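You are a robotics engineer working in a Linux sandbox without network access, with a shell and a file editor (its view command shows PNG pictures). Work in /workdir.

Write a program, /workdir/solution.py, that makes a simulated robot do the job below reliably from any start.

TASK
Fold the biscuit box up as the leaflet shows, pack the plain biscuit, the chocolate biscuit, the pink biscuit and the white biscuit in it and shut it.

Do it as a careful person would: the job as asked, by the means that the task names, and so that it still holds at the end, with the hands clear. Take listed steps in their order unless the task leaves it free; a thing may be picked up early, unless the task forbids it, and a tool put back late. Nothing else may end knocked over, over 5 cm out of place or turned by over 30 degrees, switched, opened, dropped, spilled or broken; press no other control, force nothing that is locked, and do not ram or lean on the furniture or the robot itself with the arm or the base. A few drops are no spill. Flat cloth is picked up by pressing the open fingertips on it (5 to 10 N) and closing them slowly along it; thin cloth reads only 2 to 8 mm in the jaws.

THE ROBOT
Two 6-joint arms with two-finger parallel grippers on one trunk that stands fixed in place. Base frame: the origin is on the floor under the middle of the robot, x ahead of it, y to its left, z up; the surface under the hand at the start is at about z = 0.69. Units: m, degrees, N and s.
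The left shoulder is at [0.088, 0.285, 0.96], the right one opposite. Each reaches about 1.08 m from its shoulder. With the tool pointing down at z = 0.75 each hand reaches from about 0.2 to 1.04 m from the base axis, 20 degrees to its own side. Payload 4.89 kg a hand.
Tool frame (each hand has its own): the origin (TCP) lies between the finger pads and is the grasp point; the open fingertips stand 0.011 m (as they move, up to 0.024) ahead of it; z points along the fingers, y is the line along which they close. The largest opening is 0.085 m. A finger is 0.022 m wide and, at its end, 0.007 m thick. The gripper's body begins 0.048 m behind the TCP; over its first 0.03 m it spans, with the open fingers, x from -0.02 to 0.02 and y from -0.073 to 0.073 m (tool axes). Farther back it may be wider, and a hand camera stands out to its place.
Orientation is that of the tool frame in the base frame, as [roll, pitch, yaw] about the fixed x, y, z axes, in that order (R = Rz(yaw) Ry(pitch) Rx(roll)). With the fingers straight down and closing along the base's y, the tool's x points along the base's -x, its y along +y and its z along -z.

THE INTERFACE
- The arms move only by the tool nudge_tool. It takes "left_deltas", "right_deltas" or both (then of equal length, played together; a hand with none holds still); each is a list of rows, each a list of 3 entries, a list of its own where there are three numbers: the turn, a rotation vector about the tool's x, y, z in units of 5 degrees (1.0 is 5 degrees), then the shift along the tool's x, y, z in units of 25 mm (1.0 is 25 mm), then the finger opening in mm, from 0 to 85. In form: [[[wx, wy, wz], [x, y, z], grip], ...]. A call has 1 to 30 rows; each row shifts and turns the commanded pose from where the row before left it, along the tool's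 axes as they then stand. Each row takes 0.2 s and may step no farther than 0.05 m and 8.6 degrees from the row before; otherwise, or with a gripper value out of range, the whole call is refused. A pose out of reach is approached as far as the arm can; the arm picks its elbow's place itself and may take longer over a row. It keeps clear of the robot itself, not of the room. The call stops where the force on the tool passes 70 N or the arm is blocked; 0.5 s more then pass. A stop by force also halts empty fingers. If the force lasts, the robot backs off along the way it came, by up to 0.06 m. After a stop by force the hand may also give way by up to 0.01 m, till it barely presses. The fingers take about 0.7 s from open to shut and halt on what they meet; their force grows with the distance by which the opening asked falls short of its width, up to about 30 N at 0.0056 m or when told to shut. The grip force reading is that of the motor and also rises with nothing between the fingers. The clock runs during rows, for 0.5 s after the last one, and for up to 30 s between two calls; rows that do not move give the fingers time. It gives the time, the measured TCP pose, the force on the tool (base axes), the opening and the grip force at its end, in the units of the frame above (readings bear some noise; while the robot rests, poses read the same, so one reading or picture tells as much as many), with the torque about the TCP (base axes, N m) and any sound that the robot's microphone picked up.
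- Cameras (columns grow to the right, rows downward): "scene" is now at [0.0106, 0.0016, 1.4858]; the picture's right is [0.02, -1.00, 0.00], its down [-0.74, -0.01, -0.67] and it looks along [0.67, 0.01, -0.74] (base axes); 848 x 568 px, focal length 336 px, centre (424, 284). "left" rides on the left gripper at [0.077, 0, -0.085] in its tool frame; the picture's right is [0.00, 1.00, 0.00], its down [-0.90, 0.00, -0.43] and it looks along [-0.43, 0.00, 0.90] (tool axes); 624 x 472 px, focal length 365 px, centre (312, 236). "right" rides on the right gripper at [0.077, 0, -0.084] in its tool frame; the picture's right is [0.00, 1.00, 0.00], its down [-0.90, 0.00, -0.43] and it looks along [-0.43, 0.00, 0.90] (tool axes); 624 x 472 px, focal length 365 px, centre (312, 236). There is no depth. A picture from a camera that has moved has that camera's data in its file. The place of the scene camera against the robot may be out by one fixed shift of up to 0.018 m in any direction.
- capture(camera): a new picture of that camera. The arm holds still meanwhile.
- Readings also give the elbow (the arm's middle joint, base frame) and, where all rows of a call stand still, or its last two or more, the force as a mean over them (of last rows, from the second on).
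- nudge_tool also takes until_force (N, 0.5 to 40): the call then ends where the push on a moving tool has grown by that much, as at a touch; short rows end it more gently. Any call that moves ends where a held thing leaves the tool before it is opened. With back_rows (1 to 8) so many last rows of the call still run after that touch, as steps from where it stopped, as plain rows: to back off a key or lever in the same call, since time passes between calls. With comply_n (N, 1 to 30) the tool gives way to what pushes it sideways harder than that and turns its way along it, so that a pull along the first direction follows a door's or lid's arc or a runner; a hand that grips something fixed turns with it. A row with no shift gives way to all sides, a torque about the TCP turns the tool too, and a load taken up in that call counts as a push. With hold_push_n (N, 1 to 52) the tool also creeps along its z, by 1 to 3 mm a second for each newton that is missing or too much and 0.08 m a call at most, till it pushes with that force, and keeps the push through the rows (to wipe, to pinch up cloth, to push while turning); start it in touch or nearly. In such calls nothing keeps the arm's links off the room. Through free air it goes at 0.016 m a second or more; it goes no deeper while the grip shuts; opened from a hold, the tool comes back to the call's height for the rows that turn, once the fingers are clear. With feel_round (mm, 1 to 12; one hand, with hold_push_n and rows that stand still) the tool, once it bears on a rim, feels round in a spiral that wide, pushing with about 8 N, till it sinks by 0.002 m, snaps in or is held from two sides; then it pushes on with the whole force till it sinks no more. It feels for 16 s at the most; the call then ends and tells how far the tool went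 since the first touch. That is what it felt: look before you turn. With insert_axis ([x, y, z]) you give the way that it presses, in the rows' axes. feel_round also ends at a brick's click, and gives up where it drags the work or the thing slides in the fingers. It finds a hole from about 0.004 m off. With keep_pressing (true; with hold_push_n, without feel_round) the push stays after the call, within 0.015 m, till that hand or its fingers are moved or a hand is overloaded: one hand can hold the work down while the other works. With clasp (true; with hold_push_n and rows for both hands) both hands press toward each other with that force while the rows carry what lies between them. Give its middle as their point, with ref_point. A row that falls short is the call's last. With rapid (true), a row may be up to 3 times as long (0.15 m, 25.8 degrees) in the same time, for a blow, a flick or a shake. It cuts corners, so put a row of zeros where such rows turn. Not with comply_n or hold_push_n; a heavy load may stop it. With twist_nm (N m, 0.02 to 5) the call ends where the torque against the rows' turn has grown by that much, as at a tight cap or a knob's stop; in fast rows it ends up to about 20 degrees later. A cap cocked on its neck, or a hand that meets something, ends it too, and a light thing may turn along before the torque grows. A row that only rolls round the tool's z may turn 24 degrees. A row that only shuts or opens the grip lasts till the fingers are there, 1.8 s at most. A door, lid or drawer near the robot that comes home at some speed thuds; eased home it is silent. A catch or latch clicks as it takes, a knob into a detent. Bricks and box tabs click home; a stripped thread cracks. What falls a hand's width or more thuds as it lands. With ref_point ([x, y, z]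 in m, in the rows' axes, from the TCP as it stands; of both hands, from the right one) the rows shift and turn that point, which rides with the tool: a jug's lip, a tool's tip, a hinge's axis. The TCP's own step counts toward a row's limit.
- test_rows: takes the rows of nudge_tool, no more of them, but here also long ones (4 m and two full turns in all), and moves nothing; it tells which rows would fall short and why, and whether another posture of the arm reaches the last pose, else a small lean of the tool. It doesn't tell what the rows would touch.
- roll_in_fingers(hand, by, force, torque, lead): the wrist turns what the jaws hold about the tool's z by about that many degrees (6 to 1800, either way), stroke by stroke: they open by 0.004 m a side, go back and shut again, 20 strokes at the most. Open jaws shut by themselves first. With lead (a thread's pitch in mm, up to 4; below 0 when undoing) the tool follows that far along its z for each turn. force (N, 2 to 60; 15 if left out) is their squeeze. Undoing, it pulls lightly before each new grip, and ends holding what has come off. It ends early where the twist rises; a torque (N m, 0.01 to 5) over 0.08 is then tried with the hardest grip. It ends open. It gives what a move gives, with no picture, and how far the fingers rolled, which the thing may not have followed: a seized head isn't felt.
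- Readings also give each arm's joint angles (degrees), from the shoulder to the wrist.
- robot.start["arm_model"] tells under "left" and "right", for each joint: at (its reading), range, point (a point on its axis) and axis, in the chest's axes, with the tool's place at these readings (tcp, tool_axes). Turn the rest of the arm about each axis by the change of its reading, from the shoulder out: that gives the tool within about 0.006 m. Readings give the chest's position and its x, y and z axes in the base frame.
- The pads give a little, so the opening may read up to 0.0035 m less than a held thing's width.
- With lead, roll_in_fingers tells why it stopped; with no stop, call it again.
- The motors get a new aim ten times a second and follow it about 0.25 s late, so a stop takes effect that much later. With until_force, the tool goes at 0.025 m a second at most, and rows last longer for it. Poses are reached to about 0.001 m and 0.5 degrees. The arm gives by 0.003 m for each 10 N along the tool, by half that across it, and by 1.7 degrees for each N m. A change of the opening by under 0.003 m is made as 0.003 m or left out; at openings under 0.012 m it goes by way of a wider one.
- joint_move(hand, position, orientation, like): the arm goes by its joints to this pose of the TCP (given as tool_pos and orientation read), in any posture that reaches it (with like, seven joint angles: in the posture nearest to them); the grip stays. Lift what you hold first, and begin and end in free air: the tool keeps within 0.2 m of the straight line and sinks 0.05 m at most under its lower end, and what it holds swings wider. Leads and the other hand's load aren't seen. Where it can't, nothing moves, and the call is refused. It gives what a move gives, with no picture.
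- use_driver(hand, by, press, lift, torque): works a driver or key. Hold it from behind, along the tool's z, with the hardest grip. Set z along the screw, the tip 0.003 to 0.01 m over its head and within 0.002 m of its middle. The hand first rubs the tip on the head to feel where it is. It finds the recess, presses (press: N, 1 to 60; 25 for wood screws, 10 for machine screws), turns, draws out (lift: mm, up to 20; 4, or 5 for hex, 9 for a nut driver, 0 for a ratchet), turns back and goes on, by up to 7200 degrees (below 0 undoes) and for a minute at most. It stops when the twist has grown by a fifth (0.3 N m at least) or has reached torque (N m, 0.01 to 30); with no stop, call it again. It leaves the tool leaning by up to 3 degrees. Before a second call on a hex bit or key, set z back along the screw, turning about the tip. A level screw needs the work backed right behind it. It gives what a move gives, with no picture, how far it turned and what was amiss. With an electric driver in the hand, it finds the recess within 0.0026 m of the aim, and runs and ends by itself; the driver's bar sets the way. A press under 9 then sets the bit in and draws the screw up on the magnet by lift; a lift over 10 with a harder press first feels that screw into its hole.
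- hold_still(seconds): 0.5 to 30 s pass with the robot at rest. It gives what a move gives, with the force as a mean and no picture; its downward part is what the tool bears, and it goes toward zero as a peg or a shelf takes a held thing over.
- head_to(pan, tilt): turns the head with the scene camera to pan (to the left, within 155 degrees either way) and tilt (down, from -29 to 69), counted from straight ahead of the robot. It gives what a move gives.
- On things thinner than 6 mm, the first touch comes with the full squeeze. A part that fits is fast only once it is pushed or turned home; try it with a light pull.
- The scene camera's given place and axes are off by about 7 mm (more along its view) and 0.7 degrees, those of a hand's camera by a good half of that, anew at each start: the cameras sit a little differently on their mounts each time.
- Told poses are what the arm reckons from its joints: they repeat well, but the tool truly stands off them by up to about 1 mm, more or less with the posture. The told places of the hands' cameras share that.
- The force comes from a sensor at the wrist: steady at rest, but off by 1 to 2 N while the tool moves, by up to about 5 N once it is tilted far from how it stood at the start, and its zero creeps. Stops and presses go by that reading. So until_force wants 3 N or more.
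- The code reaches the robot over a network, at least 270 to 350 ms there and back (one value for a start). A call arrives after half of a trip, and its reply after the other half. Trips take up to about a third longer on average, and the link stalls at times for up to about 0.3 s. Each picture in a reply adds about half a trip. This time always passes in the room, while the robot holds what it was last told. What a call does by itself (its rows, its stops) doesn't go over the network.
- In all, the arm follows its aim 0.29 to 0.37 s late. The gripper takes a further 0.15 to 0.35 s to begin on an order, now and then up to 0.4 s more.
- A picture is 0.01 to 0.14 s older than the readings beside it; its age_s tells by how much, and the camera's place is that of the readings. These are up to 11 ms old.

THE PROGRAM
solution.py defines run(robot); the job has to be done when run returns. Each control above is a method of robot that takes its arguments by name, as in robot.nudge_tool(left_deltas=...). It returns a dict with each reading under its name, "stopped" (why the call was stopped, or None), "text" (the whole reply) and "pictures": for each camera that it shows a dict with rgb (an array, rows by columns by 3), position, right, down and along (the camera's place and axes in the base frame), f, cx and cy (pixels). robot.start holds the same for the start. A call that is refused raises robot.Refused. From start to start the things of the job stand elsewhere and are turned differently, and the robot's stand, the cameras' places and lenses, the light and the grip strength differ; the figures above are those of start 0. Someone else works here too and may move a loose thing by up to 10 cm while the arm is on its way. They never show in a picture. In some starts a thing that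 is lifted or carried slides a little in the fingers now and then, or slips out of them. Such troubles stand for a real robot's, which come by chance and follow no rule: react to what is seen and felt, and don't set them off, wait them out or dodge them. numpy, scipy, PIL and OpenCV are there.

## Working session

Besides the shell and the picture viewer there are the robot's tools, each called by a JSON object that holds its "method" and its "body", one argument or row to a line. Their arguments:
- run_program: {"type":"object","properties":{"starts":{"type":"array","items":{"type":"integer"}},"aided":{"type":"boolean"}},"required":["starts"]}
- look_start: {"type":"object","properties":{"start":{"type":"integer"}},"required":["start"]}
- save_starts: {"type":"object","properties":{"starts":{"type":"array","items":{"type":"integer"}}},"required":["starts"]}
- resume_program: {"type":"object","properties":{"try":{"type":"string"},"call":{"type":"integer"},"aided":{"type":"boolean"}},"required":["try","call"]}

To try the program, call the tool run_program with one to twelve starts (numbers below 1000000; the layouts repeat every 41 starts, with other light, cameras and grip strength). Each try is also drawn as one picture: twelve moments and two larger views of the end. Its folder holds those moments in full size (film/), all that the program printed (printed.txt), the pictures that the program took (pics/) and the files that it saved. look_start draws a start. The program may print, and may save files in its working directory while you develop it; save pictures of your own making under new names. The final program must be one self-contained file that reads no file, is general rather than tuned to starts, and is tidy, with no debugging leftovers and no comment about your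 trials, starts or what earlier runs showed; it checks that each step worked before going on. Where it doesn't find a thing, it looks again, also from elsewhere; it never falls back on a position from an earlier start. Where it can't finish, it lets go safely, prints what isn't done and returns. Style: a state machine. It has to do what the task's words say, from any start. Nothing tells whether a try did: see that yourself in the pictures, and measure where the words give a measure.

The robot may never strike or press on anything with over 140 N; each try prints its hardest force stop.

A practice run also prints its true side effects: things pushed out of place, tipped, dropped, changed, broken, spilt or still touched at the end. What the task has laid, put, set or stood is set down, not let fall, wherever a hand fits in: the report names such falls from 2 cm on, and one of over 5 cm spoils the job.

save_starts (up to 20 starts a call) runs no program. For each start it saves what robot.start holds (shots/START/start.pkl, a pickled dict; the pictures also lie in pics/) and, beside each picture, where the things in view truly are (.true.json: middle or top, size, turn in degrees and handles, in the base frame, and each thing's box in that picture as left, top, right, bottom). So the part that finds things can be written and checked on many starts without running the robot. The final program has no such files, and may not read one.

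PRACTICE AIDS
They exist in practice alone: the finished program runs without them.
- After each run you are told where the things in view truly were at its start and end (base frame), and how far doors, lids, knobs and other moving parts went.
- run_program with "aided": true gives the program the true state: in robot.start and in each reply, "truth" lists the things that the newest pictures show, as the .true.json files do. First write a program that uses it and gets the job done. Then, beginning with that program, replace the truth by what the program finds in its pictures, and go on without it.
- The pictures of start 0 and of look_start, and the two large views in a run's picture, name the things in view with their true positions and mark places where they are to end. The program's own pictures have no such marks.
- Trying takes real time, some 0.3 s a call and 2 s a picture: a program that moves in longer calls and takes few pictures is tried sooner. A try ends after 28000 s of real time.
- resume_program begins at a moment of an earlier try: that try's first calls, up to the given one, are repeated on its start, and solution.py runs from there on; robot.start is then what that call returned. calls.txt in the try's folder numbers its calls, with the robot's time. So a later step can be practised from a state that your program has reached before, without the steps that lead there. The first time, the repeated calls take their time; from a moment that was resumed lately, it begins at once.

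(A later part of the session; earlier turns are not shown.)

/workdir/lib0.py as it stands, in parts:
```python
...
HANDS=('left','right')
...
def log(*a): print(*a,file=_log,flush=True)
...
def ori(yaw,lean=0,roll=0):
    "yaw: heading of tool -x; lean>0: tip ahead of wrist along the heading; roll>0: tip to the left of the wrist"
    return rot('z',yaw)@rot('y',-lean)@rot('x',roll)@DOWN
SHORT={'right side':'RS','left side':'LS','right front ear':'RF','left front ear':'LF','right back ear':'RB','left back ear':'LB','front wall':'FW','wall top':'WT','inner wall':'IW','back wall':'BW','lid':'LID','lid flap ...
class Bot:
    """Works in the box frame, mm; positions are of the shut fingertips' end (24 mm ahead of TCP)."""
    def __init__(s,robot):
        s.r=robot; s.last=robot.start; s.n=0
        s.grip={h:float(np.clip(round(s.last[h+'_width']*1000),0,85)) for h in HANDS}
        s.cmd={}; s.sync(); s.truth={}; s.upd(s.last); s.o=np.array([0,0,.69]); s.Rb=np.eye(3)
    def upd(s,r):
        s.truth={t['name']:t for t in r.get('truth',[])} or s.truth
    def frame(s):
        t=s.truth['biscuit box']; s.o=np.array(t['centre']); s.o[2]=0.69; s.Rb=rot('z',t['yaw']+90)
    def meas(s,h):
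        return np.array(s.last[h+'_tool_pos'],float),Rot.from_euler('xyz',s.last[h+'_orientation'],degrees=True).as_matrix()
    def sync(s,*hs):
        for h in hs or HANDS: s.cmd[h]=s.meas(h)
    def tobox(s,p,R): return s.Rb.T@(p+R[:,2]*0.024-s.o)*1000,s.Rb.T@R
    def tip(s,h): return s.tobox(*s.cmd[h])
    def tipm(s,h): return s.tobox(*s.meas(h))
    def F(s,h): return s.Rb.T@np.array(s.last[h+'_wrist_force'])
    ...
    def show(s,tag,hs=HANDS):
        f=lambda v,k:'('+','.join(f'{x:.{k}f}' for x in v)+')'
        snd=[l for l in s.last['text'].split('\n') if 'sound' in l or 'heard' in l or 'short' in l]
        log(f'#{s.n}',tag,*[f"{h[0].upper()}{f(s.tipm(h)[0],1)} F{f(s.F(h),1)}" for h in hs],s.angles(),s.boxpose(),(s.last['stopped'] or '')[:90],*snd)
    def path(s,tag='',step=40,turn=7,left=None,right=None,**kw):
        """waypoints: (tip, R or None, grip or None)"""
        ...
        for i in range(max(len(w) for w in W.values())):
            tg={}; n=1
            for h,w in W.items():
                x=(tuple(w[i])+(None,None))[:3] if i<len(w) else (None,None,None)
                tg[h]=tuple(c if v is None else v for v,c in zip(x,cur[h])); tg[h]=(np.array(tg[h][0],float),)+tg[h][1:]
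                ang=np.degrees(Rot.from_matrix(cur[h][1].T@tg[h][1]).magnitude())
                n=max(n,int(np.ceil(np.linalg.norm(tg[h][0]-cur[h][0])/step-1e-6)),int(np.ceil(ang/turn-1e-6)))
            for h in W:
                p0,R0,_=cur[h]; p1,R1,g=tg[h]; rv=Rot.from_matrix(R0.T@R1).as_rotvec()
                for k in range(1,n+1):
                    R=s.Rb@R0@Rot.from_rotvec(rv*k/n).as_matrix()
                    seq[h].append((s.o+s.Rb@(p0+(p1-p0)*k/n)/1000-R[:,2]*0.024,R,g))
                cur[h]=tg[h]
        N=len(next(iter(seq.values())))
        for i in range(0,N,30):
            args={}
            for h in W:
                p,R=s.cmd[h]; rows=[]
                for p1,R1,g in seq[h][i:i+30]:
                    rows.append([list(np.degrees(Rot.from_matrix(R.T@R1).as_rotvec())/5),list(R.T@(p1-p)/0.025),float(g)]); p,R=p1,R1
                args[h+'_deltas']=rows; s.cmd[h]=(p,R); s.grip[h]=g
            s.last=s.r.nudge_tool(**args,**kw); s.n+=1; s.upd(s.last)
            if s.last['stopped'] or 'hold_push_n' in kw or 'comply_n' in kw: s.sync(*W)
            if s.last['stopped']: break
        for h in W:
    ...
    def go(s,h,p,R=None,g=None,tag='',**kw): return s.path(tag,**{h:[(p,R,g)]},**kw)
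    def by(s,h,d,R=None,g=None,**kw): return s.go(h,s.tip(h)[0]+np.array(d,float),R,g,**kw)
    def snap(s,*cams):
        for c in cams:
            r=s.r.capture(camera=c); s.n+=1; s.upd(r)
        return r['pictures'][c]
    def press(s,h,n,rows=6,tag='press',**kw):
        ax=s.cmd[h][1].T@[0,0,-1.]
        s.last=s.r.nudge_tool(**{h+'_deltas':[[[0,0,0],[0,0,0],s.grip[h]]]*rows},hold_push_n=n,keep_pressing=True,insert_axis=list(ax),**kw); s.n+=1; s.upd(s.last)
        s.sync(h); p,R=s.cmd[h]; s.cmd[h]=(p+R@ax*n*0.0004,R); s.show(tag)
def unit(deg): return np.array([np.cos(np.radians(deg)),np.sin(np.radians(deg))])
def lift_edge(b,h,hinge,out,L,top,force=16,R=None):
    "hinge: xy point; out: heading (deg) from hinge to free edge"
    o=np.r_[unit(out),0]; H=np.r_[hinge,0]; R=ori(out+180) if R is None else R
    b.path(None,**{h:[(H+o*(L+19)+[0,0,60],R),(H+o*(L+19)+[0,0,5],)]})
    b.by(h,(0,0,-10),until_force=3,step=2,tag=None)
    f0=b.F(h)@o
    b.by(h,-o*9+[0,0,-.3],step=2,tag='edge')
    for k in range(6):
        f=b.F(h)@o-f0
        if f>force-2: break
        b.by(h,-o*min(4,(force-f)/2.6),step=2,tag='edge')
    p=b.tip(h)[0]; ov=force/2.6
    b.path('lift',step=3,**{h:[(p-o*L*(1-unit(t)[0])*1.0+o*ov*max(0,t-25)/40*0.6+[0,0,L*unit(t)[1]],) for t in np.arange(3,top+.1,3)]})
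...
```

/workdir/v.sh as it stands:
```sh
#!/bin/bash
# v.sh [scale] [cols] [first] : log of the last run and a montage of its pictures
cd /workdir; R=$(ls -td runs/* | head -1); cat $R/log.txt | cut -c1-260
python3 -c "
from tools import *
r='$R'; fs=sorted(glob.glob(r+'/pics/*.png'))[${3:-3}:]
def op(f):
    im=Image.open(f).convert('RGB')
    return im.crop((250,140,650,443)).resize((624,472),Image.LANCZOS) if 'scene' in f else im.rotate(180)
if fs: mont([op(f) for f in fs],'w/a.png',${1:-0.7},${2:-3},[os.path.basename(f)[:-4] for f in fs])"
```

{"method": "run_program", "body": {
  "starts": [3,4,8],
  "aided": true
}}

```text
start 3: the program ran to its end; ended at 130 s after 29 calls; force stops 0; side effects: box is still touched; picture: runs/012_start3/film.png
truly, at the start (base frame, m): biscuit box middle [0.664, -0.13, 0.691], turned -90.0 degrees; plain biscuit middle [0.713, 0.172, 0.708], turned 33.0 degrees; biscuit box inside top [0.666, -0.13, 0.693], turned -90.0 degrees; chocolate biscuit middle [0.664, 0.242, 0.708], turned 83.0 degrees; pink biscuit middle [0.635, 0.121, 0.708], turned 133.0 degrees; white biscuit middle [0.586, 0.191, 0.708], turned -177.0 degrees; biscuit tray middle [0.65, 0.182, 0.694], turned 123.0 degrees; box leaflet middle [0.93, 0.237, 0.823], turned -93.0 degrees; biscuit box right side middle [0.664, -0.242, 0.691], turned to -0.0 degrees (shut 90.0, open 0.0); biscuit box right front ear middle [0.562, -0.242, 0.691], turned to -0.0 degrees (shut 90.0, open 0.0); biscuit box front wall middle [0.562, -0.13, 0.691], turned to -0.0 degrees (shut 90.0, open 0.0); biscuit box wall top middle [0.533, -0.13, 0.691], turned to -0.0 degrees (shut 90.0, open 0.0); biscuit box inner wall middle [0.505, -0.13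, 0.691], turned to -0.0 degrees (shut 90.0, open 0.0); biscuit box right back ear middle [0.766, -0.242, 0.691], turned to 0.0 degrees (shut 90.0, open 0.0); biscuit box back wall middle [0.767, -0.13, 0.691], turned to -0.0 degrees (shut 90.0, open 0.0); biscuit box left side middle [0.664, -0.018, 0.691], turned to -0.0 degrees (shut 90.0, open 0.0)
truly, at the end (base frame, m): biscuit box middle [0.667, -0.131, 0.691], turned -90.0 degrees; plain biscuit middle [0.713, 0.172, 0.708], turned 33.0 degrees; biscuit box inside top [0.668, -0.131, 0.693], turned -90.0 degrees; chocolate biscuit middle [0.664, 0.242, 0.708], turned 83.0 degrees; pink biscuit middle [0.635, 0.121, 0.708], turned 133.0 degrees; white biscuit middle [0.586, 0.191, 0.708], turned -177.0 degrees; biscuit box right side middle [0.666, -0.222, 0.717], turned to 80.4 degrees (shut 90.0, open 0.0); biscuit box left side middle [0.667, -0.019, 0.691], turned to 0.0 degrees (shut 90.0, open 0.0); biscuit box front wall middle [0.564, -0.13, 0.691], turned to -0.0 degrees (shut 90.0, open 0.0); biscuit box back wall middle [0.769, -0.131, 0.691], turned to 0.0 degrees (shut 90.0, open 0.0); biscuit box right front ear middle [0.564, -0.222, 0.717], turned to -1.1 degrees (shut 90.0, open 0.0); biscuit box right back ear middle [0.768, -0.223, 0.717], turned to -1.1 degrees (shut 90.0, open 0.0); biscuit box wall top middle [0.535, -0.13, 0.692], turned to -0.0 degrees (shut 90.0, open 0.0); biscuit box left front ear middle [0.565, -0.018, 0.692], turned to -0.0 degrees (shut 90.0, open 0.0); biscuit box left back ear middle [0.769, -0.019, 0.692], turned to 0.0 degrees (shut 90.0, open 0.0); biscuit box inner wall middle [0.507, -0.13, 0.692], turned to -0.0 degrees (shut 90.0, open 0.0)
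truly, parts that move: biscuit box right side turns from 90 (shut) to 0 (open) degrees: -0 at the start, -0 to 138.2 on the way, 80.4 at the end; biscuit box right front ear turns from 90 (shut) to 0 (open) degrees: -0 at the start, -6.3 to -0 on the way, -1.1 at the end; biscuit box front wall turns from 90 (shut) to 0 (open) degrees: -0 at the start, -0 to -0 on the way, -0 at the end; biscuit box wall top turns from 90 (shut) to 0 (open) degrees: -0 at the start, -0 to -0 on the way, -0 at the end; biscuit box inner wall turns from 90 (shut) to 0 (open) degrees: -0 at the start, -0 to -0 on the way, -0 at the end; biscuit box right back ear turns from 90 (shut) to 0 (open) degrees: 0 at the start, -6.2 to 0 on the way, -1.1 at the end; biscuit box back wall turns from 90 (shut) to 0 (open) degrees: -0 at the start, -0 to -0 on the way, 0 at the end; biscuit box left side turns from 90 (shut) to 0 (open) degrees: -0 at the start, -0 to -0 on the way, 0 at the end

start 4: the program ran to its end; ended at 129 s after 29 calls; force stops 0; side effects: box is still touched; picture: runs/012_start4/film.png
truly, at the start (base frame, m): biscuit box middle [0.692, -0.141, 0.691], turned -93.0 degrees; plain biscuit middle [0.802, 0.188, 0.708], turned 103.0 degrees; biscuit box inside top [0.694, -0.141, 0.693], turned -93.0 degrees; chocolate biscuit middle [0.72, 0.166, 0.708], turned 153.0 degrees; pink biscuit middle [0.822, 0.097, 0.708], turned -157.0 degrees; white biscuit middle [0.74, 0.075, 0.708], turned -107.0 degrees; biscuit box right side middle [0.687, -0.253, 0.691], turned to -0.0 degrees (shut 90.0, open 0.0); biscuit box right back ear middle [0.788, -0.258, 0.691], turned to 0.0 degrees (shut 90.0, open 0.0); biscuit box right front ear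 middle [0.584, -0.248, 0.691], turned to -0.0 degrees (shut 90.0, open 0.0); biscuit tray middle [0.771, 0.132, 0.694], turned -167.0 degrees; biscuit box right lid wing middle [0.89, -0.252, 0.691], turned to 0.0 degrees (shut 90.0, open 0.0); biscuit box back wall middle [0.794, -0.146, 0.691], turned to -0.0 degrees (shut 90.0, open 0.0); biscuit box front wall middle [0.59, -0.136, 0.691], turned to -0.0 degrees (shut 90.0, open 0.0); box leaflet middle [1.0, 0.2, 0.823], turned -90.0 degrees; biscuit box wall top middle [0.561, -0.135, 0.691], turned to -0.0 degrees (shut 90.0, open 0.0); biscuit box lid middle [0.891, -0.151, 0.691], turned to 0.0 degrees (shut 90.0, open 0.0)
truly, at the end (base frame, m): biscuit box middle [0.695, -0.142, 0.691], turned -93.0 degrees; plain biscuit middle [0.802, 0.188, 0.708], turned 103.0 degrees; biscuit box inside top [0.696, -0.142, 0.693], turned -93.0 degrees; chocolate biscuit middle [0.72, 0.166, 0.708], turned 153.0 degrees; pink biscuit middle [0.822, 0.097, 0.708], turned -157.0 degrees; white biscuit middle [0.74, 0.075, 0.708], turned -107.0 degrees; biscuit box right side middle [0.689, -0.254, 0.695], turned to 6.8 degrees (shut 90.0, open 0.0); biscuit box left side middle [0.701, -0.03, 0.691], turned to 0.0 degrees (shut 90.0, open 0.0); biscuit box front wall middle [0.593, -0.136, 0.691], turned to -0.0 degrees (shut 90.0, open 0.0); biscuit box back wall middle [0.797, -0.148, 0.691], turned to 0.0 degrees (shut 90.0, open 0.0); biscuit box right front ear middle [0.586, -0.248, 0.695], turned to -0.0 degrees (shut 90.0, open 0.0); biscuit box right back ear middle [0.79, -0.259, 0.695], turned to -0.0 degrees (shut 90.0, open 0.0); biscuit box wall top middle [0.564, -0.135, 0.692], turned to -0.0 degrees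 (shut 90.0, open 0.0); biscuit box left front ear middle [0.598, -0.025, 0.692], turned to -0.0 degrees (shut 90.0, open 0.0); biscuit box left back ear middle [0.802, -0.036, 0.691], turned to 0.0 degrees (shut 90.0, open 0.0); biscuit box inner wall middle [0.535, -0.133, 0.692], turned to -0.0 degrees (shut 90.0, open 0.0)
truly, parts that move: biscuit box right side turns from 90 (shut) to 0 (open) degrees: -0 at the start, -0 to 6.8 on the way, 6.8 at the end; biscuit box right back ear turns from 90 (shut) to 0 (open) degrees: 0 at the start, 0 to 0 on the way, -0 at the end; biscuit box right front ear turns from 90 (shut) to 0 (open) degrees: -0 at the start, -0 to -0 on the way, -0 at the end; biscuit box right lid wing turns from 90 (shut) to 0 (open) degrees: 0 at the start, 0 to 0 on the way, 0 at the end; biscuit box back wall turns from 90 (shut) to 0 (open) degrees: -0 at the start, -0 to -0 on the way, 0 at the end; biscuit box front wall turns from 90 (shut) to 0 (open) degrees: -0 at the start, -0 to -0 on the way, -0 at the end; biscuit box wall top turns from 90 (shut) to 0 (open) degrees: -0 at the start, -0 to -0 on the way, -0 at the end; biscuit box lid turns from 90 (shut) to 0 (open) degrees: 0 at the start, 0 to 0 on the way, 0 at the end

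start 8: the program ran to its end; ended at 129 s after 29 calls; force stops 0; side effects: box is still touched; picture: runs/012_start8/film.png
truly, at the start (base frame, m): biscuit box middle [0.667, -0.166, 0.691], turned -105.0 degrees; plain biscuit middle [0.812, 0.173, 0.708], turned 80.0 degrees; biscuit box inside top [0.669, -0.167, 0.693], turned -105.0 degrees; chocolate biscuit middle [0.728, 0.186, 0.708], turned 130.0 degrees; pink biscuit middle [0.795, 0.081, 0.708], turned 180.0 degrees; white biscuit middle [0.711, 0.094, 0.708], turned -130.0 degrees; biscuit box back wall middle [0.766, -0.192, 0.691], turned to -0.0 degrees (shut 90.0, open 0.0); biscuit box right side middle [0.639, -0.275, 0.691], turned to 0.0 degrees (shut 90.0, open 0.0); biscuit box right back ear middle [0.737, -0.3, 0.691], turned to 0.0 degrees (shut 90.0, open 0.0); biscuit box front wall middle [0.568, -0.14, 0.691], turned to -0.0 degrees (shut 90.0, open 0.0); biscuit box lid middle [0.86, -0.217, 0.691], turned to 0.0 degrees (shut 90.0, open 0.0); biscuit box left side middle [0.696, -0.058, 0.691], turned to -0.0 degrees (shut 90.0, open 0.0); biscuit box right front ear middle [0.54, -0.248, 0.691], turned to -0.0 degrees (shut 90.0, open 0.0); biscuit box left back ear middle [0.794, -0.084, 0.691], turned to 0.0 degrees (shut 90.0, open 0.0); biscuit box right lid wing middle [0.837, -0.316, 0.691], turned to 0.0 degrees (shut 90.0, open 0.0); biscuit tray middle [0.761, 0.134, 0.694], turned 170.0 degrees
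truly, at the end (base frame, m): biscuit box middle [0.67, -0.167, 0.691], turned -105.0 degrees; plain biscuit middle [0.812, 0.173, 0.708], turned 80.0 degrees; biscuit box inside top [0.672, -0.167, 0.693], turned -105.0 degrees; chocolate biscuit middle [0.728, 0.186, 0.708], turned 130.0 degrees; pink biscuit middle [0.795, 0.081, 0.708], turned 180.0 degrees; white biscuit middle [0.711, 0.094, 0.708], turned -130.0 degrees; biscuit box right side middle [0.646, -0.255, 0.717], turned to 78.4 degrees (shut 90.0, open 0.0); biscuit box left side middle [0.699, -0.058, 0.691], turned to 0.0 degrees (shut 90.0, open 0.0); biscuit box front wall middle [0.571, -0.14, 0.691], turned to -0.0 degrees (shut 90.0, open 0.0); biscuit box back wall middle [0.769, -0.193, 0.691], turned to 0.0 degrees (shut 90.0, open 0.0); biscuit box right front ear middle [0.547, -0.229, 0.716], turned to -1.2 degrees (shut 90.0, open 0.0); biscuit box right back ear middle [0.744, -0.282, 0.716], turned to -1.2 degrees (shut 90.0, open 0.0); biscuit box wall top middle [0.543, -0.133, 0.692], turned to -0.0 degrees (shut 90.0, open 0.0); biscuit box left front ear middle [0.6, -0.032, 0.692], turned to -0.0 degrees (shut 90.0, open 0.0); biscuit box left back ear middle [0.797, -0.085, 0.691], turned to 0.0 degrees (shut 90.0, open 0.0); biscuit box inner wall middle [0.516, -0.125, 0.692], turned to -0.0 degrees (shut 90.0, open 0.0)
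truly, parts that move: biscuit box back wall turns from 90 (shut) to 0 (open) degrees: -0 at the start, -0 to -0 on the way, 0 at the end; biscuit box right side turns from 90 (shut) to 0 (open) degrees: 0 at the start, 0 to 135.9 on the way, 78.4 at the end; biscuit box right back ear turns from 90 (shut) to 0 (open) degrees: 0 at the start, -2.3 to 0 on the way, -1.2 at the end; biscuit box front wall turns from 90 (shut) to 0 (open) degrees: -0 at the start, -0 to -0 on the way, -0 at the end; biscuit box lid turns from 90 (shut) to 0 (open) degrees: 0 at the start, 0 to 0 on the way, 0 at the end; biscuit box left side turns from 90 (shut) to 0 (open) degrees: -0 at the start, -0 to -0 on the way, 0 at the end; biscuit box right front ear turns from 90 (shut) to 0 (open) degrees: -0 at the start, -2.3 to -0 on the way, -1.2 at the end; biscuit box left back ear turns from 90 (shut) to 0 (open) degrees: 0 at the start, 0 to 0 on the way, 0 at the end
```

```bash
cd /workdir; for R in $(ls -d runs/* | tail -3); do echo $R; sed 's/ L([^)]*) F([^)]*)//' $R/log.txt | cut -c1-120; done
```

```text
runs/012_start3
#2 press R(-0.7,-169.5,100.1) F(-0.2,0.3,0.3)  box(0,0,1,y0,t0) 
#6 edge R(0.5,-148.6,0.3) F(1.2,-2.4,1.0)  box(1,-1,1,y0,t0) 
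#7 edge R(0.5,-148.5,0.4) F(0.0,-13.3,1.1)  box(1,-1,1,y0,t0) 
#8 lift R(0.7,-127.9,42.2) F(0.3,-7.1,3.1) RS=54 box(1,0,1,y0,t0) 
#9 off R(0.2,-149.5,40.7) F(0.0,0.6,-0.2) RS=24 box(1,0,1,y0,t0) 
#12 top130 0 R(0.3,-73.1,35.1) F(0.8,-3.4,1.0) RS=128 box(1,0,1,y0,t0) 
#13 back R(0.1,-149.8,23.8) F(-0.1,0.5,0.7) RS=67 box(1,0,1,y0,t0) 
#14 top130 0 R(0.1,-72.3,34.0) F(-1.6,-2.5,2.0) RS=130 box(1,-1,1,y0,t0) 
#15 back R(-0.0,-149.9,23.5) F(0.2,0.8,0.2) RS=71 box(2,-1,1,y0,t0) 
#16 top130 0 R(0.2,-72.7,33.8) F(0.1,-3.0,0.9) RS=130 box(2,-1,1,y0,t0) 
#17 back R(0.1,-150.6,23.2) F(0.1,0.6,0.3) RS=73 box(2,-1,1,y0,t0) 
#18 top130 10 R(0.2,-72.9,33.2) F(0.3,-3.2,0.6) RS=130 box(2,-1,1,y0,t0) 
#19 dwelt R(0.2,-72.6,33.5) F(0.7,-3.0,0.5) RS=131 box(2,-1,1,y0,t0) 
#20 back R(0.3,-151.2,22.5) F(-0.1,0.1,0.2) RS=78 box(2,-1,1,y0,t0) 
#21 top130 30 R(-0.0,-73.6,33.1) F(-1.2,-2.6,1.2) RS=130 box(2,-1,1,y0,t0) 
#22 dwelt R(0.3,-72.8,32.8) F(0.7,-2.7,0.9) RS=131 box(2,-1,1,y0,t0) 
#23 back R(0.4,-151.0,21.8) F(0.4,0.2,0.1) RS=78 box(2,-1,1,y0,t0) 
#24 top135 0 R(0.2,-71.2,30.7) F(0.0,-4.3,2.3) RS=135 RF=-1 RB=-1 box(3,-1,1,y0,t0) 
#25 back R(-0.2,-151.5,21.5) F(0.1,0.6,0.1) RS=79 RF=-1 RB=-1 box(3,-1,1,y0,t0) 
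#26 top140 0 R(0.1,-70.2,28.2) F(-0.5,-7.2,4.2) RS=138 RF=-6 RB=-6 box(3,-1,1,y0,t0) 
#27 back R(0.4,-151.6,21.1) F(-0.1,0.5,-0.1) RS=80 RF=-1 RB=-1 box(3,-1,1,y0,t0) 
runs/012_start4
#2 press R(-0.8,-170.1,101.1) F(-0.3,-0.2,0.5)  box(0,0,1,y0,t0) 
#6 edge R(-0.3,-148.7,-0.2) F(-1.7,-3.6,1.8)  box(1,0,1,y0,t0) 
#7 edge R(-0.2,-148.6,-0.1) F(-1.0,-15.1,2.2)  box(1,0,1,y0,t0) 
#8 lift R(0.3,-124.7,40.6) F(-0.4,-0.1,-0.2) RS=7 box(1,0,1,y0,t0) 
#9 off R(-0.1,-150.3,41.1) F(-0.0,0.3,0.4) RS=7 box(1,0,1,y0,t0) 
#12 top130 0 R(0.1,-71.1,34.9) F(-0.2,0.1,0.3) RS=7 box(1,0,1,y0,t0) 
#13 back R(-0.1,-150.2,24.4) F(-0.4,0.6,-0.1) RS=7 box(1,0,1,y0,t0) 
#14 top130 0 R(0.8,-71.4,33.9) F(-0.4,-0.4,0.5) RS=7 box(2,0,1,y0,t0) 
#15 back R(0.8,-149.9,23.8) F(-0.2,-0.4,-0.3) RS=7 box(2,0,1,y0,t0) 
#16 top130 0 R(0.2,-71.8,33.5) F(-0.4,-0.1,0.6) RS=7 box(2,0,1,y0,t0) 
#17 back R(0.2,-150.7,23.5) F(-0.6,0.2,-0.2) RS=7 box(2,0,1,y0,t0) 
#18 top130 10 R(-0.1,-71.8,32.7) F(-0.6,0.3,0.0) RS=7 box(2,-1,1,y0,t0) 
#19 dwelt R(-0.2,-72.0,32.6) F(-0.4,-0.0,-0.1) RS=7 box(2,-1,1,y0,t0) 
#20 back R(0.6,-151.0,22.8) F(0.1,0.1,0.2) RS=7 box(2,-1,1,y0,t0) 
#21 top130 30 R(0.5,-72.8,32.2) F(-0.6,-0.3,0.2) RS=7 box(2,-1,1,y0,t0) 
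#22 dwelt R(0.4,-72.8,32.1) F(-0.1,-0.0,0.2) RS=7 box(3,-1,1,y0,t0) 
#23 back R(0.6,-151.1,22.1) F(-0.3,-0.1,0.4) RS=7 box(3,-1,1,y0,t0) 
#24 top135 0 R(0.3,-69.9,29.9) F(-0.2,0.2,0.1) RS=7 box(3,-1,1,y0,t0) 
#25 back R(0.4,-151.5,21.6) F(-0.0,0.3,0.0) RS=7 box(3,-1,1,y0,t0) 
#26 top140 0 R(0.3,-67.5,26.1) F(-0.2,0.3,0.3) RS=7 box(3,-1,1,y0,t0) 
#27 back R(0.4,-151.2,21.7) F(0.3,0.0,0.5) RS=7 box(3,-1,1,y0,t0) 
runs/012_start8
#2 press R(-1.5,-169.5,100.5) F(0.3,0.4,0.6)  box(0,0,1,y0,t0) 
#6 edge R(0.8,-148.5,-0.4) F(-0.4,-2.9,1.4)  box(1,0,1,y0,t0) 
#7 edge R(0.9,-148.4,-0.3) F(-0.6,-14.3,1.9)  box(1,0,1,y0,t0) 
#8 lift R(1.0,-127.1,41.6) F(0.8,-7.7,4.0) RS=54 box(2,1,1,y0,t0) 
#9 off R(-0.1,-149.1,40.5) F(-0.0,0.4,0.0) RS=24 box(2,1,1,y0,t0) 
#12 top130 0 R(-0.1,-72.3,34.3) F(-1.1,-3.7,1.3) RS=128 box(2,1,1,y0,t0) 
#13 back R(-0.6,-150.0,24.4) F(-0.2,0.5,-0.1) RS=66 box(2,1,1,y0,t0) 
#14 top130 0 R(-0.1,-72.0,34.8) F(0.5,-1.6,2.9) RS=129 box(2,1,1,y0,t0) 
#15 back R(-0.5,-150.1,25.1) F(-0.1,0.1,-0.2) RS=70 box(2,1,1,y0,t0) 
#16 top130 0 R(0.0,-72.2,35.1) F(-0.4,-1.6,3.2) RS=128 box(2,1,1,y0,t0) 
#17 back R(-0.1,-150.2,25.1) F(0.3,1.0,0.2) RS=72 box(2,1,1,y0,t0) 
#18 top130 10 R(-0.6,-72.5,35.0) F(-0.3,-1.1,2.8) RS=128 box(2,1,1,y0,t0) 
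#19 dwelt R(-0.5,-72.6,34.9) F(-0.1,-0.9,2.3) RS=128 box(2,1,1,y0,t0) 
#20 back R(0.3,-150.4,25.3) F(-0.9,0.2,0.1) RS=76 box(2,1,1,y0,t0) 
#21 top130 30 R(0.1,-72.6,35.5) F(0.2,-2.2,2.7) RS=128 box(2,1,1,y0,t0) 
#22 dwelt R(0.3,-72.8,35.4) F(0.8,-2.1,2.3) RS=128 box(3,-0,1,y0,t0) 
#23 back R(-0.2,-150.8,25.7) F(-0.2,0.5,-0.1) RS=76 box(3,-0,1,y0,t0) 
#24 top135 0 R(-0.3,-70.4,32.8) F(-0.0,-1.5,2.4) RS=132 box(3,-0,1,y0,t0) 
#25 back R(0.1,-151.4,25.3) F(-0.4,0.5,0.2) RS=77 box(3,-0,1,y0,t0) 
#26 top140 0 R(-0.3,-68.3,31.1) F(0.4,-3.3,4.3) RS=136 RF=-2 RB=-2 box(3,-0,1,y0,t0) 
#27 back R(-0.2,-152.1,25.8) F(-0.6,0.3,0.6) RS=78 RF=-1 RB=-1 box(3,-0,1,y0,t0) 
```

```bash
cd /workdir
python3 - <<'EOF'
s=open('lib0.py').read()
i=s.index('def lift_edge')
s=s[:i]
s=s.replace("class Bot:","def ahead(w): return (24-57*(0.995-np.sqrt(1-(-0.1+w/114)**2)))/1000\nclass Bot:")
s=s.replace("def tobox(s,p,R): return s.Rb.T@(p+R[:,2]*0.024-s.o)*1000,s.Rb.T@R","def tobox(s,p,R,w): return s.Rb.T@(p+R[:,2]*ahead(w)-s.o)*1000,s.Rb.T@R")
s=s.replace("s.tobox(*s.cmd[h])","s.tobox(*s.cmd[h],s.grip[h])").replace("s.tobox(*s.meas(h))","s.tobox(*s.meas(h),s.grip[h])")
s=s.replace("p0,R0,_=cur[h]","p0,R0,g0=cur[h]").replace("-R[:,2]*0.024,R,g))","-R[:,2]*ahead(g0+(g-g0)*k/n),R,g0+(g-g0)*k/n))")
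s=s.replace("""        N=len(next(iter(seq.values())))""","""        N=len(next(iter(seq.values())))
        for h in HANDS:
            if h not in W and h!=s.holder: s.sync(h)
        if s.holder in W: s.holder=None""")
s=s.replace("s.r=robot; s.last=robot.start; s.n=0","s.r=robot; s.last=robot.start; s.n=0; s.holder=None")
s=s.replace("s.sync(h); p,R=s.cmd[h]; s.cmd[h]=(p+R@ax","s.holder=h; s.sync(h); p,R=s.cmd[h]; s.cmd[h]=(p+R@ax")
s=s.replace("""    def snap(s,*cams):""","""    def wait(s,t,tag=None):
        s.last=s.r.hold_still(seconds=t); s.n+=1; s.upd(s.last)
        if tag: s.show(tag)
    def dwell(s,h,t,tag='dwell'):
        s.path(tag,**{h:[(s.tip(h)[0],)]*int(t/0.2)})
    def snap(s,*cams):""")
s=s.replace("""{f(s.F(h),1)}" for h in hs]""","""{f(s.F(h),1)} w{s.last[h+'_width']*1000:.0f}" for h in hs if h!=s.holder or tag=='press']""")
open('lib0.py','w').write(s)
EOF
cat > steps.py <<'EOF'
from lib0 import *
HAND={1:'left',-1:'right'}
def V(*a): return np.array(a,float)
def hold(b,s,u=0,v=10,lean=20,force=35):
    h=HAND[s]; R=ori(-90*s,lean); p=b.tip(h)[0]
    b.path(None,**{h:[((p[0],p[1],max(p[2],90)),),((u,s*v,90),R,0),((u,s*v,10),)]})
    b.press(h,force)
def release(b,s,v=150):
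    h=HAND[s]; p=b.tip(h)[0]
    b.path(None,**{h:[((p[0],p[1],90),),((0,s*v,100),)]})
def grab_edge(b,h,edge,out,R,force=15,reach=11,z=None):
    "edge: xy of the point of the card's edge; out: outward heading. Leaves the tip pressing on it."
    o=np.r_[unit(out),0]; E=np.r_[edge,0]; p=b.tip(h)[0]; st=E+o*(reach+8)
    if z is None:
        b.path(None,**{h:[(st+[0,0,max(p[2],20)],R),(st+[0,0,5],)]})
        b.by(h,(0,0,-10),until_force=3,step=2,tag=None); z=b.tip(h)[0][2]
    else: b.path(None,**{h:[(st+[0,0,p[2]],R),(st+[0,0,z+4],),(st+[0,0,z+1],),(st+[0,0,z],)]})
    f0=b.F(h)@o
    b.by(h,-o*11+[0,0,-.3],step=3,tag='edge')
    for k in range(6):
        f=b.F(h)@o-f0
        if f>force-2: break
        b.by(h,-o*min(5,(force-f)/2.6),step=2,tag='edge')
    return z
def side(b,s,peak=141):
    h=HAND[s]; R=ori(-90*s); L=51.2
    b.go(h,(0,s*157,90),R,0,tag=None)
    z=grab_edge(b,h,(0,s*137.7),90*s,R)
    p=b.tip(h)[0]
    b.path('lift1',step=9,**{h:[(p+V(0,-s*L*(1-unit(t)[0]),L*unit(t)[1]),) for t in np.arange(4,29,4)]})
    grab_edge(b,h,(0,s*137),90*s,R,force=10,z=z+0.5)
    p=b.tip(h)[0]; pts=[]
    for t in np.arange(15,90,5):
        c,n=unit(t); pts.append((V(0,s*(86.5+L*c+1.5*n+11-4*np.clip((60-t)/30,0,1)),1.5+L*n-10),))
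    for t in list(np.arange(90,peak,5))+[peak]:
        c,n=unit(t); pts.append((V(0,s*(86.5+43*c+1.5*n+11),1.5+43*n-1.5*c),))
    b.path('fold',step=9,**{h:pts})
    b.dwell(h,10)
    b.path('back',step=9,**{h:pts[:-12:-2]+[((0,s*125,40),),((0,s*125,70),)]})
def ear(b,s,e,peak=147,z=30):
    h=HAND[s]; R=ori(0); w=40; v0=89.5
    P=lambda a,c,z:V(e*(73.2+a),s*(v0-c),z)   # c of the gripper's middle
    def at(phi,r=36):
        c,n=unit(phi); a=r*c+1.5*n; k=r*n-1.5*c
        return a+11,(k-7 if phi<=90 else k)-w/2
    b.path(None,**{h:[(P(40,-50,75),R,w),(P(40,-50,z),)]})
    pts=[(P(*at(t),z),) for t in np.arange(0,91,10)]
    b.path('ear90',step=8,**{h:pts})
    c,n=unit(peak); a=36*c+1.5*n+11; k=36*n-1.5*c; w1=k+2
    b.path('ear',step=8,**{h:[(P(5,w/2-4,z),),(P(a,w/2-4,z),),(P(a,k-w1/2,z),None,w1)]})
    b.dwell(h,10); b.snap(h)
    b.path('back',step=8,**{h:[(P(a,w/2-4,z),None,w),(P(25,w/2-4,z),),(P(25,w/2-4,75),)]})
EOF
cat > solution.py <<'EOF'
import sys; sys.path.insert(0,'/workdir')
from steps import *
def run(robot):
    b=Bot(robot); b.frame()
    b.go('right',(0,-170,100),ori(90),0)
    hold(b,1); b.snap('scene'); b.frame()
    side(b,-1)
    release(b,1); hold(b,-1); b.snap('scene'); b.frame()
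    side(b,1)
    b.snap('scene')
    ear(b,1,-1); ear(b,1,1)
    b.go('left',(0,170,100))
    release(b,-1); hold(b,1); b.snap('scene'); b.frame()
    ear(b,-1,-1); ear(b,-1,1)
    b.go('right',(0,-170,100)); b.snap('scene')
EOF
```

```text
(no output)
```

{"method": "run_program", "body": {
  "starts": [3],
  "aided": true
}}

```text
start 3: the program ran to its end; ended at 219 s after 69 calls; force stops 0; side effects: box is still touched; picture: runs/013_start3/film.png
truly, at the start (base frame, m): biscuit box middle [0.664, -0.13, 0.691], turned -90.0 degrees; plain biscuit middle [0.713, 0.172, 0.708], turned 33.0 degrees; biscuit box inside top [0.666, -0.13, 0.693], turned -90.0 degrees; chocolate biscuit middle [0.664, 0.242, 0.708], turned 83.0 degrees; pink biscuit middle [0.635, 0.121, 0.708], turned 133.0 degrees; white biscuit middle [0.586, 0.191, 0.708], turned -177.0 degrees; biscuit tray middle [0.65, 0.182, 0.694], turned 123.0 degrees; box leaflet middle [0.93, 0.237, 0.823], turned -93.0 degrees; biscuit box right side middle [0.664, -0.242, 0.691], turned to -0.0 degrees (shut 90.0, open 0.0); biscuit box right front ear middle [0.562, -0.242, 0.691], turned to -0.0 degrees (shut 90.0, open 0.0); biscuit box front wall middle [0.562, -0.13, 0.691], turned to -0.0 degrees (shut 90.0, open 0.0); biscuit box wall top middle [0.533, -0.13, 0.691], turned to -0.0 degrees (shut 90.0, open 0.0); biscuit box inner wall middle [0.505, -0.13, 0.691], turned to -0.0 degrees (shut 90.0, open 0.0); biscuit box right back ear middle [0.766, -0.242, 0.691], turned to 0.0 degrees (shut 90.0, open 0.0); biscuit box back wall middle [0.767, -0.13, 0.691], turned to -0.0 degrees (shut 90.0, open 0.0); biscuit box left side middle [0.664, -0.018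, 0.691], turned to -0.0 degrees (shut 90.0, open 0.0)
truly, at the end (base frame, m): biscuit box middle [0.669, -0.132, 0.691], turned -90.0 degrees; plain biscuit middle [0.713, 0.172, 0.708], turned 33.0 degrees; biscuit box inside top [0.671, -0.132, 0.693], turned -90.0 degrees; pink biscuit middle [0.635, 0.121, 0.708], turned 133.0 degrees; white biscuit middle [0.586, 0.191, 0.708], turned -177.0 degrees; biscuit box left side middle [0.669, -0.042, 0.717], turned to 81.9 degrees (shut 90.0, open 0.0); biscuit box left front ear middle [0.595, -0.071, 0.721], turned to 88.1 degrees (shut 90.0, open 0.0); biscuit box left back ear middle [0.742, -0.07, 0.721], turned to 89.7 degrees (shut 90.0, open 0.0); biscuit box front wall middle [0.567, -0.132, 0.691], turned to -0.0 degrees (shut 90.0, open 0.0); biscuit box right front ear middle [0.595, -0.193, 0.721], turned to 87.9 degrees (shut 90.0, open 0.0); biscuit box right side middle [0.669, -0.222, 0.717], turned to 82.3 degrees (shut 90.0, open 0.0); biscuit box back wall middle [0.771, -0.132, 0.691], turned to 0.0 degrees (shut 90.0, open 0.0); biscuit box right back ear middle [0.743, -0.194, 0.721], turned to 88.3 degrees (shut 90.0, open 0.0); biscuit box wall top middle [0.538, -0.132, 0.692], turned to 0.0 degrees (shut 90.0, open 0.0); biscuit box inner wall middle [0.509, -0.132, 0.692], turned to -0.0 degrees (shut 90.0, open 0.0); biscuit box lid middle [0.868, -0.132, 0.692], turned to -0.0 degrees (shut 90.0, open 0.0)
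truly, parts that move: biscuit box right side turns from 90 (shut) to 0 (open) degrees: -0 at the start, -0 to 137.6 on the way, 82.3 at the end; biscuit box right front ear turns from 90 (shut) to 0 (open) degrees: -0 at the start, -6.3 to 147.3 on the way, 87.9 at the end; biscuit box front wall turns from 90 (shut) to 0 (open) degrees: -0 at the start, -0 to -0 on the way, -0 at the end; biscuit box wall top turns from 90 (shut) to 0 (open) degrees: -0 at the start, -0 to -0 on the way, 0 at the end; biscuit box inner wall turns from 90 (shut) to 0 (open) degrees: -0 at the start, -0 to -0 on the way, -0 at the end; biscuit box right back ear turns from 90 (shut) to 0 (open) degrees: 0 at the start, -6.3 to 147.9 on the way, 88.3 at the end; biscuit box back wall turns from 90 (shut) to 0 (open) degrees: -0 at the start, -0 to -0 on the way, 0 at the end; biscuit box left side turns from 90 (shut) to 0 (open) degrees: -0 at the start, -0 to 137.3 on the way, 81.9 at the end
```

```bash
cd /workdir; ./v.sh
```

```text
#1  L(-0.9,479.4,230.2) F(0.3,0.1,-0.1) w85 R(-0.0,-169.6,100.0) F(0.0,0.3,0.5) w0  box(0,0,1,y0,t0) 
#3 press L(0.3,10.8,6.2) F(-6.8,4.1,34.8) w0 R(-0.6,-169.6,100.8) F(0.0,0.2,0.2) w0  box(0,0,1,y0,t0) 
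#8 edge R(1.1,-148.6,0.3) F(0.3,-5.7,1.1) w0  box(1,-1,1,y0,t0) 
#9 edge R(1.2,-148.5,0.4) F(-0.4,-16.9,1.0) w0  box(1,0,1,y0,t0) 
#10 lift1 R(1.4,-142.3,25.1) F(-0.4,-15.4,3.1) w0 RS=29 box(1,0,1,y0,t0) 
#12 edge R(-0.1,-147.7,0.3) F(-2.2,-7.8,1.3) w0 RS=9 box(1,0,1,y0,t0) 
#13 fold R(-0.1,-66.9,31.5) F(-1.0,-5.7,3.3) w0 RS=137 RF=-4 RB=-4 box(1,0,1,y0,t0) 
#15 dwell R(0.1,-66.6,31.2) F(-0.2,-5.2,2.7) w0 RS=138 RF=-6 RB=-6 box(1,0,1,y0,t0) 
#16 back R(-0.1,-124.5,69.4) F(0.1,0.2,-0.5) w0 RS=82 RF=-1 RB=-1 box(1,0,1,y0,t0) 
#19 press L(-0.7,149.3,97.8) F(1.0,-0.4,1.5) w0 R(-0.6,-10.5,6.2) F(-10.1,-0.6,35.2) w0 RS=82 RF=-1 RB=-1 box(1,0,1,y0,t0) 
#24 edge L(-0.2,148.2,0.1) F(-0.4,4.9,1.9) w0 RS=82 RF=-1 RB=-1 box(1,0,1,y0,t0) 
#25 edge L(0.0,147.7,0.3) F(0.5,15.7,2.3) w0 RS=82 RF=-1 RB=-1 box(1,-1,1,y0,t0) 
#26 lift1 L(0.2,141.4,24.2) F(0.8,15.6,2.7) w0 LS=28 RS=82 RF=-1 RB=-1 box(1,-1,1,y0,t0) 
#28 edge L(-0.3,146.6,0.0) F(1.3,3.8,1.0) w0 LS=8 RS=82 RF=-1 RB=-1 box(1,-1,1,y0,t0) 
#29 edge L(-0.3,146.4,0.1) F(0.0,11.2,1.5) w0 LS=8 RS=82 RF=-1 RB=-1 box(1,-1,1,y0,t0) 
#30 fold L(-0.4,66.6,31.2) F(0.6,4.6,4.3) w0 LS=136 RS=82 LF=-4 LB=-3 RF=-1 RB=-1 box(2,-1,1,y0,t0) 
#32 dwell L(-0.2,66.2,30.8) F(0.8,4.3,3.5) w0 LS=137 RS=82 LF=-6 LB=-6 RF=-1 RB=-1 box(2,-1,1,y0,t0) 
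#33 back L(-0.3,125.3,69.3) F(0.5,-0.1,0.0) w0 RS=82 LS=82 RF=-1 LF=-1 RB=-1 LB=-1 box(2,-1,1,y0,t0) 
#36 ear90 L(-86.4,80.2,29.7) F(-1.1,0.7,0.4) w40 LF=85 RS=82 LS=88 RF=-1 RB=-1 LB=-1 box(2,-1,1,y0,t0) 
#37 ear L(-55.2,79.7,29.6) F(0.8,-0.1,0.6) w21 LF=148 LS=86 RS=82 RF=-1 RB=-1 LB=-1 box(2,-1,1,y0,t0) 
#39 dwell L(-55.2,79.7,29.6) F(0.7,0.1,0.4) w21 LF=148 LS=86 RS=82 RF=-1 RB=-1 LB=-1 box(2,-1,1,y0,t0) 
#41 back L(-97.7,73.8,74.9) F(0.1,-0.1,-0.1) w40 RS=82 LF=88 LS=82 RF=-1 RB=-1 LB=-1 box(2,-1,1,y0,t0) 
#43 ear90 L(86.4,80.7,29.2) F(1.4,0.8,0.5) w40 LB=94 RS=82 LS=91 LF=88 RF=-1 RB=-1 box(2,-1,1,y0,t0) 
#44 ear L(54.1,79.8,29.4) F(0.3,-0.3,0.2) w23 LB=150 LS=85 RS=82 LF=88 RF=-1 RB=-1 box(2,-1,1,y0,t0) 
#46 dwell L(54.3,79.9,29.4) F(0.5,0.2,0.2) w23 LB=150 LS=85 RS=82 LF=88 RF=-1 RB=-1 box(3,-1,1,y0,t0) 
#48 back L(97.9,73.3,74.0) F(0.1,0.2,-0.1) w40 LB=90 RS=82 LF=88 LS=82 RF=-1 RB=-1 box(3,-1,1,y0,t0) 
#49  L(-0.2,169.6,99.6) F(0.1,-0.1,-0.1) w40 RS=82 LF=88 LS=82 LB=90 RF=-1 RB=-1 box(3,-1,1,y0,t0) 
#52 press L(0.5,9.6,6.1) F(-9.0,5.0,35.4) w0 R(0.0,-149.4,100.1) F(-0.2,-0.2,-0.4) w0 LS=82 LF=88 LB=90 RS=82 RF=-1 RB=-1 box(3,-1,1,y0,t0) 
#55 ear90 R(-86.1,-80.2,29.5) F(-0.5,0.2,0.6) w40 RF=89 LS=82 LF=88 LB=90 RS=91 RB=-1 box(0,0,1,y0,t0) 
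#56 ear R(-54.9,-79.3,29.7) F(0.3,0.5,-0.3) w23 RF=147 RS=87 LS=82 LF=88 LB=90 RB=-1 box(0,0,1,y0,t0) 
#58 dwell R(-54.8,-79.4,29.7) F(0.9,-0.1,0.1) w23 RF=147 RS=87 LS=82 LF=88 LB=90 RB=-1 box(0,0,1,y0,t0) 
#60 back R(-98.0,-72.5,74.4) F(0.7,0.4,-0.6) w40 RF=88 LS=82 LF=88 LB=90 RS=82 RB=-1 box(0,-1,1,y0,t0) 
#62 ear90 R(85.4,-80.2,29.8) F(1.8,0.0,0.6) w40 RB=92 LS=82 LF=88 LB=90 RS=91 RF=88 box(1,-1,1,y0,t0) 
#63 ear R(54.6,-79.0,29.9) F(-0.3,0.5,0.2) w23 RB=148 RS=87 LS=82 LF=88 LB=90 RF=88 box(1,-1,1,y0,t0) 
#65 dwell R(54.8,-79.1,29.9) F(0.6,-0.4,0.2) w23 RB=148 RS=87 LS=82 LF=88 LB=90 RF=88 box(1,-1,1,y0,t0) 
#67 back R(97.1,-72.6,74.5) F(0.4,0.3,-0.8) w40 RB=88 LS=82 LF=88 LB=90 RF=88 RS=82 box(1,-1,1,y0,t0) 
#68  R(-0.4,-169.4,99.6) F(0.7,0.7,-0.5) w40 LS=82 LF=88 LB=90 RF=88 RS=82 RB=88 box(1,-1,1,y0,t0) 
```

View /workdir/w/a.png

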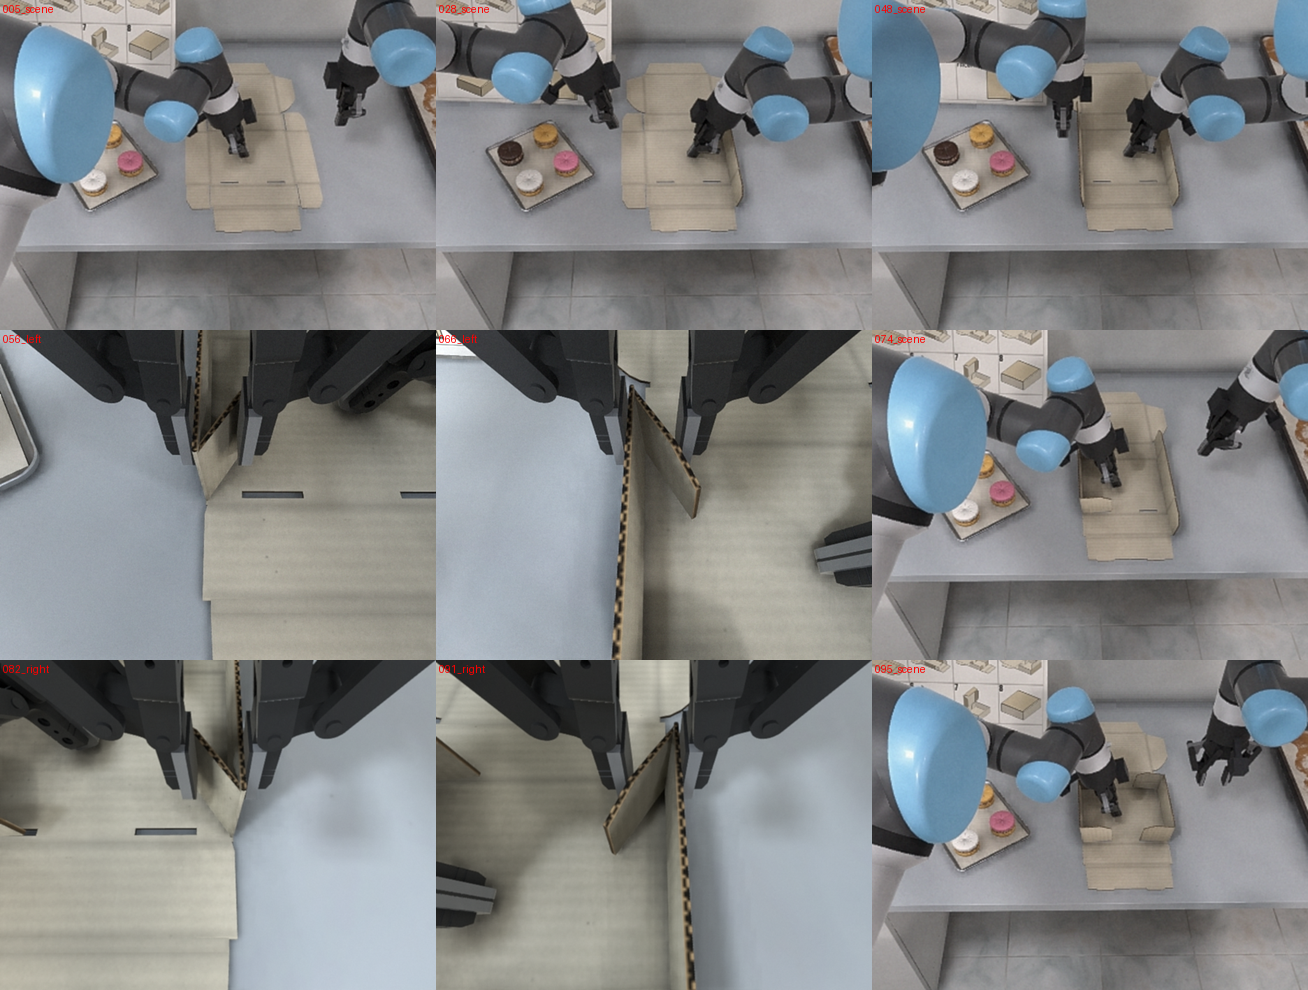

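```bash
cd /workdir
cat >> steps.py <<'EOF'
def pry(b,e,top=40,force=12,r=42):
    "raise front (e=-1) or back wall (e=1) by friction on its right edge"
    h='right'; R=ori(90); u=e*(76.5+r)
    b.go(h,(u,-125,70),R,0,tag=None)
    grab_edge(b,h,(u,-87.5),-90,R,force=force)
    p=b.tip(h)[0]
    b.path('pry',step=9,**{h:[(p+V(-e*r*(1-unit(t)[0]),0,r*unit(t)[1]),) for t in np.arange(5,top+1,5)]})
    b.dwell(h,2)
    b.by(h,(0,-20,0),tag='off')
def front(b):
    h='right'; R=ori(90); w=55; L=105.5
    P=lambda ub,z,w:V(ub-7-w/2,0,z)  # ub: back of the leading finger
    b.path('front0',**{h:[((-150,-125,50),R,w),(P(-200,50,w),),(P(-200,12,w),)]})
    b.path('front90',step=12,**{h:[(P(-76.5-L*unit(t)[0]-1.5,1.5+L*unit(t)[1]-15,w),) for t in np.arange(15,91,5)]})
    b.snap(h)
    pts=[]
    for t in np.arange(95,181,7.5):
        c,n=unit(t); k=(t-90)/90
        pts.append((P(-76.5+6.7*k-38*c-1.5*n,52.5+38*n-1.5*c,w),))
    b.path('front180',step=12,**{h:pts}); b.snap(h)
    for ts in ((190,200,210,220),(230,240,250),(260,270)):
        pts=[]
        for t in ts:
            c,n=unit(t); ui=-69.8-38*c-1.5*n; z=52.5+38*n-1.5*c; uo=-78-max(0,(210-t)*0.3)
            pts.append((V((ui+uo)/2,0,z),None,ui-uo))
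        b.path(f'front{t}',step=4,**{h:pts}); b.snap(h)
    b.dwell(h,2); log(b.last['text'][-300:])
    b.by(h,(0,0,0),None,30,tag='open'); b.by(h,(0,0,70))
EOF
sed -i "s/if 'sound' in l or 'heard' in l or 'short' in l/if not l.startswith(('left','right','chest','head','t:','stopped'))/" lib0.py
cat > solution.py <<'EOF'
import sys; sys.path.insert(0,'/workdir')
from steps import *
def run(robot):
    b=Bot(robot); b.frame()
    hold(b,1,u=-25); b.snap('scene'); b.frame()
    pry(b,-1)
    hold(b,1,u=35,force=20); b.snap('scene'); b.frame()
    front(b)
    b.go('right',(0,-170,100)); b.snap('scene')
EOF
```

```text
(no output)
```

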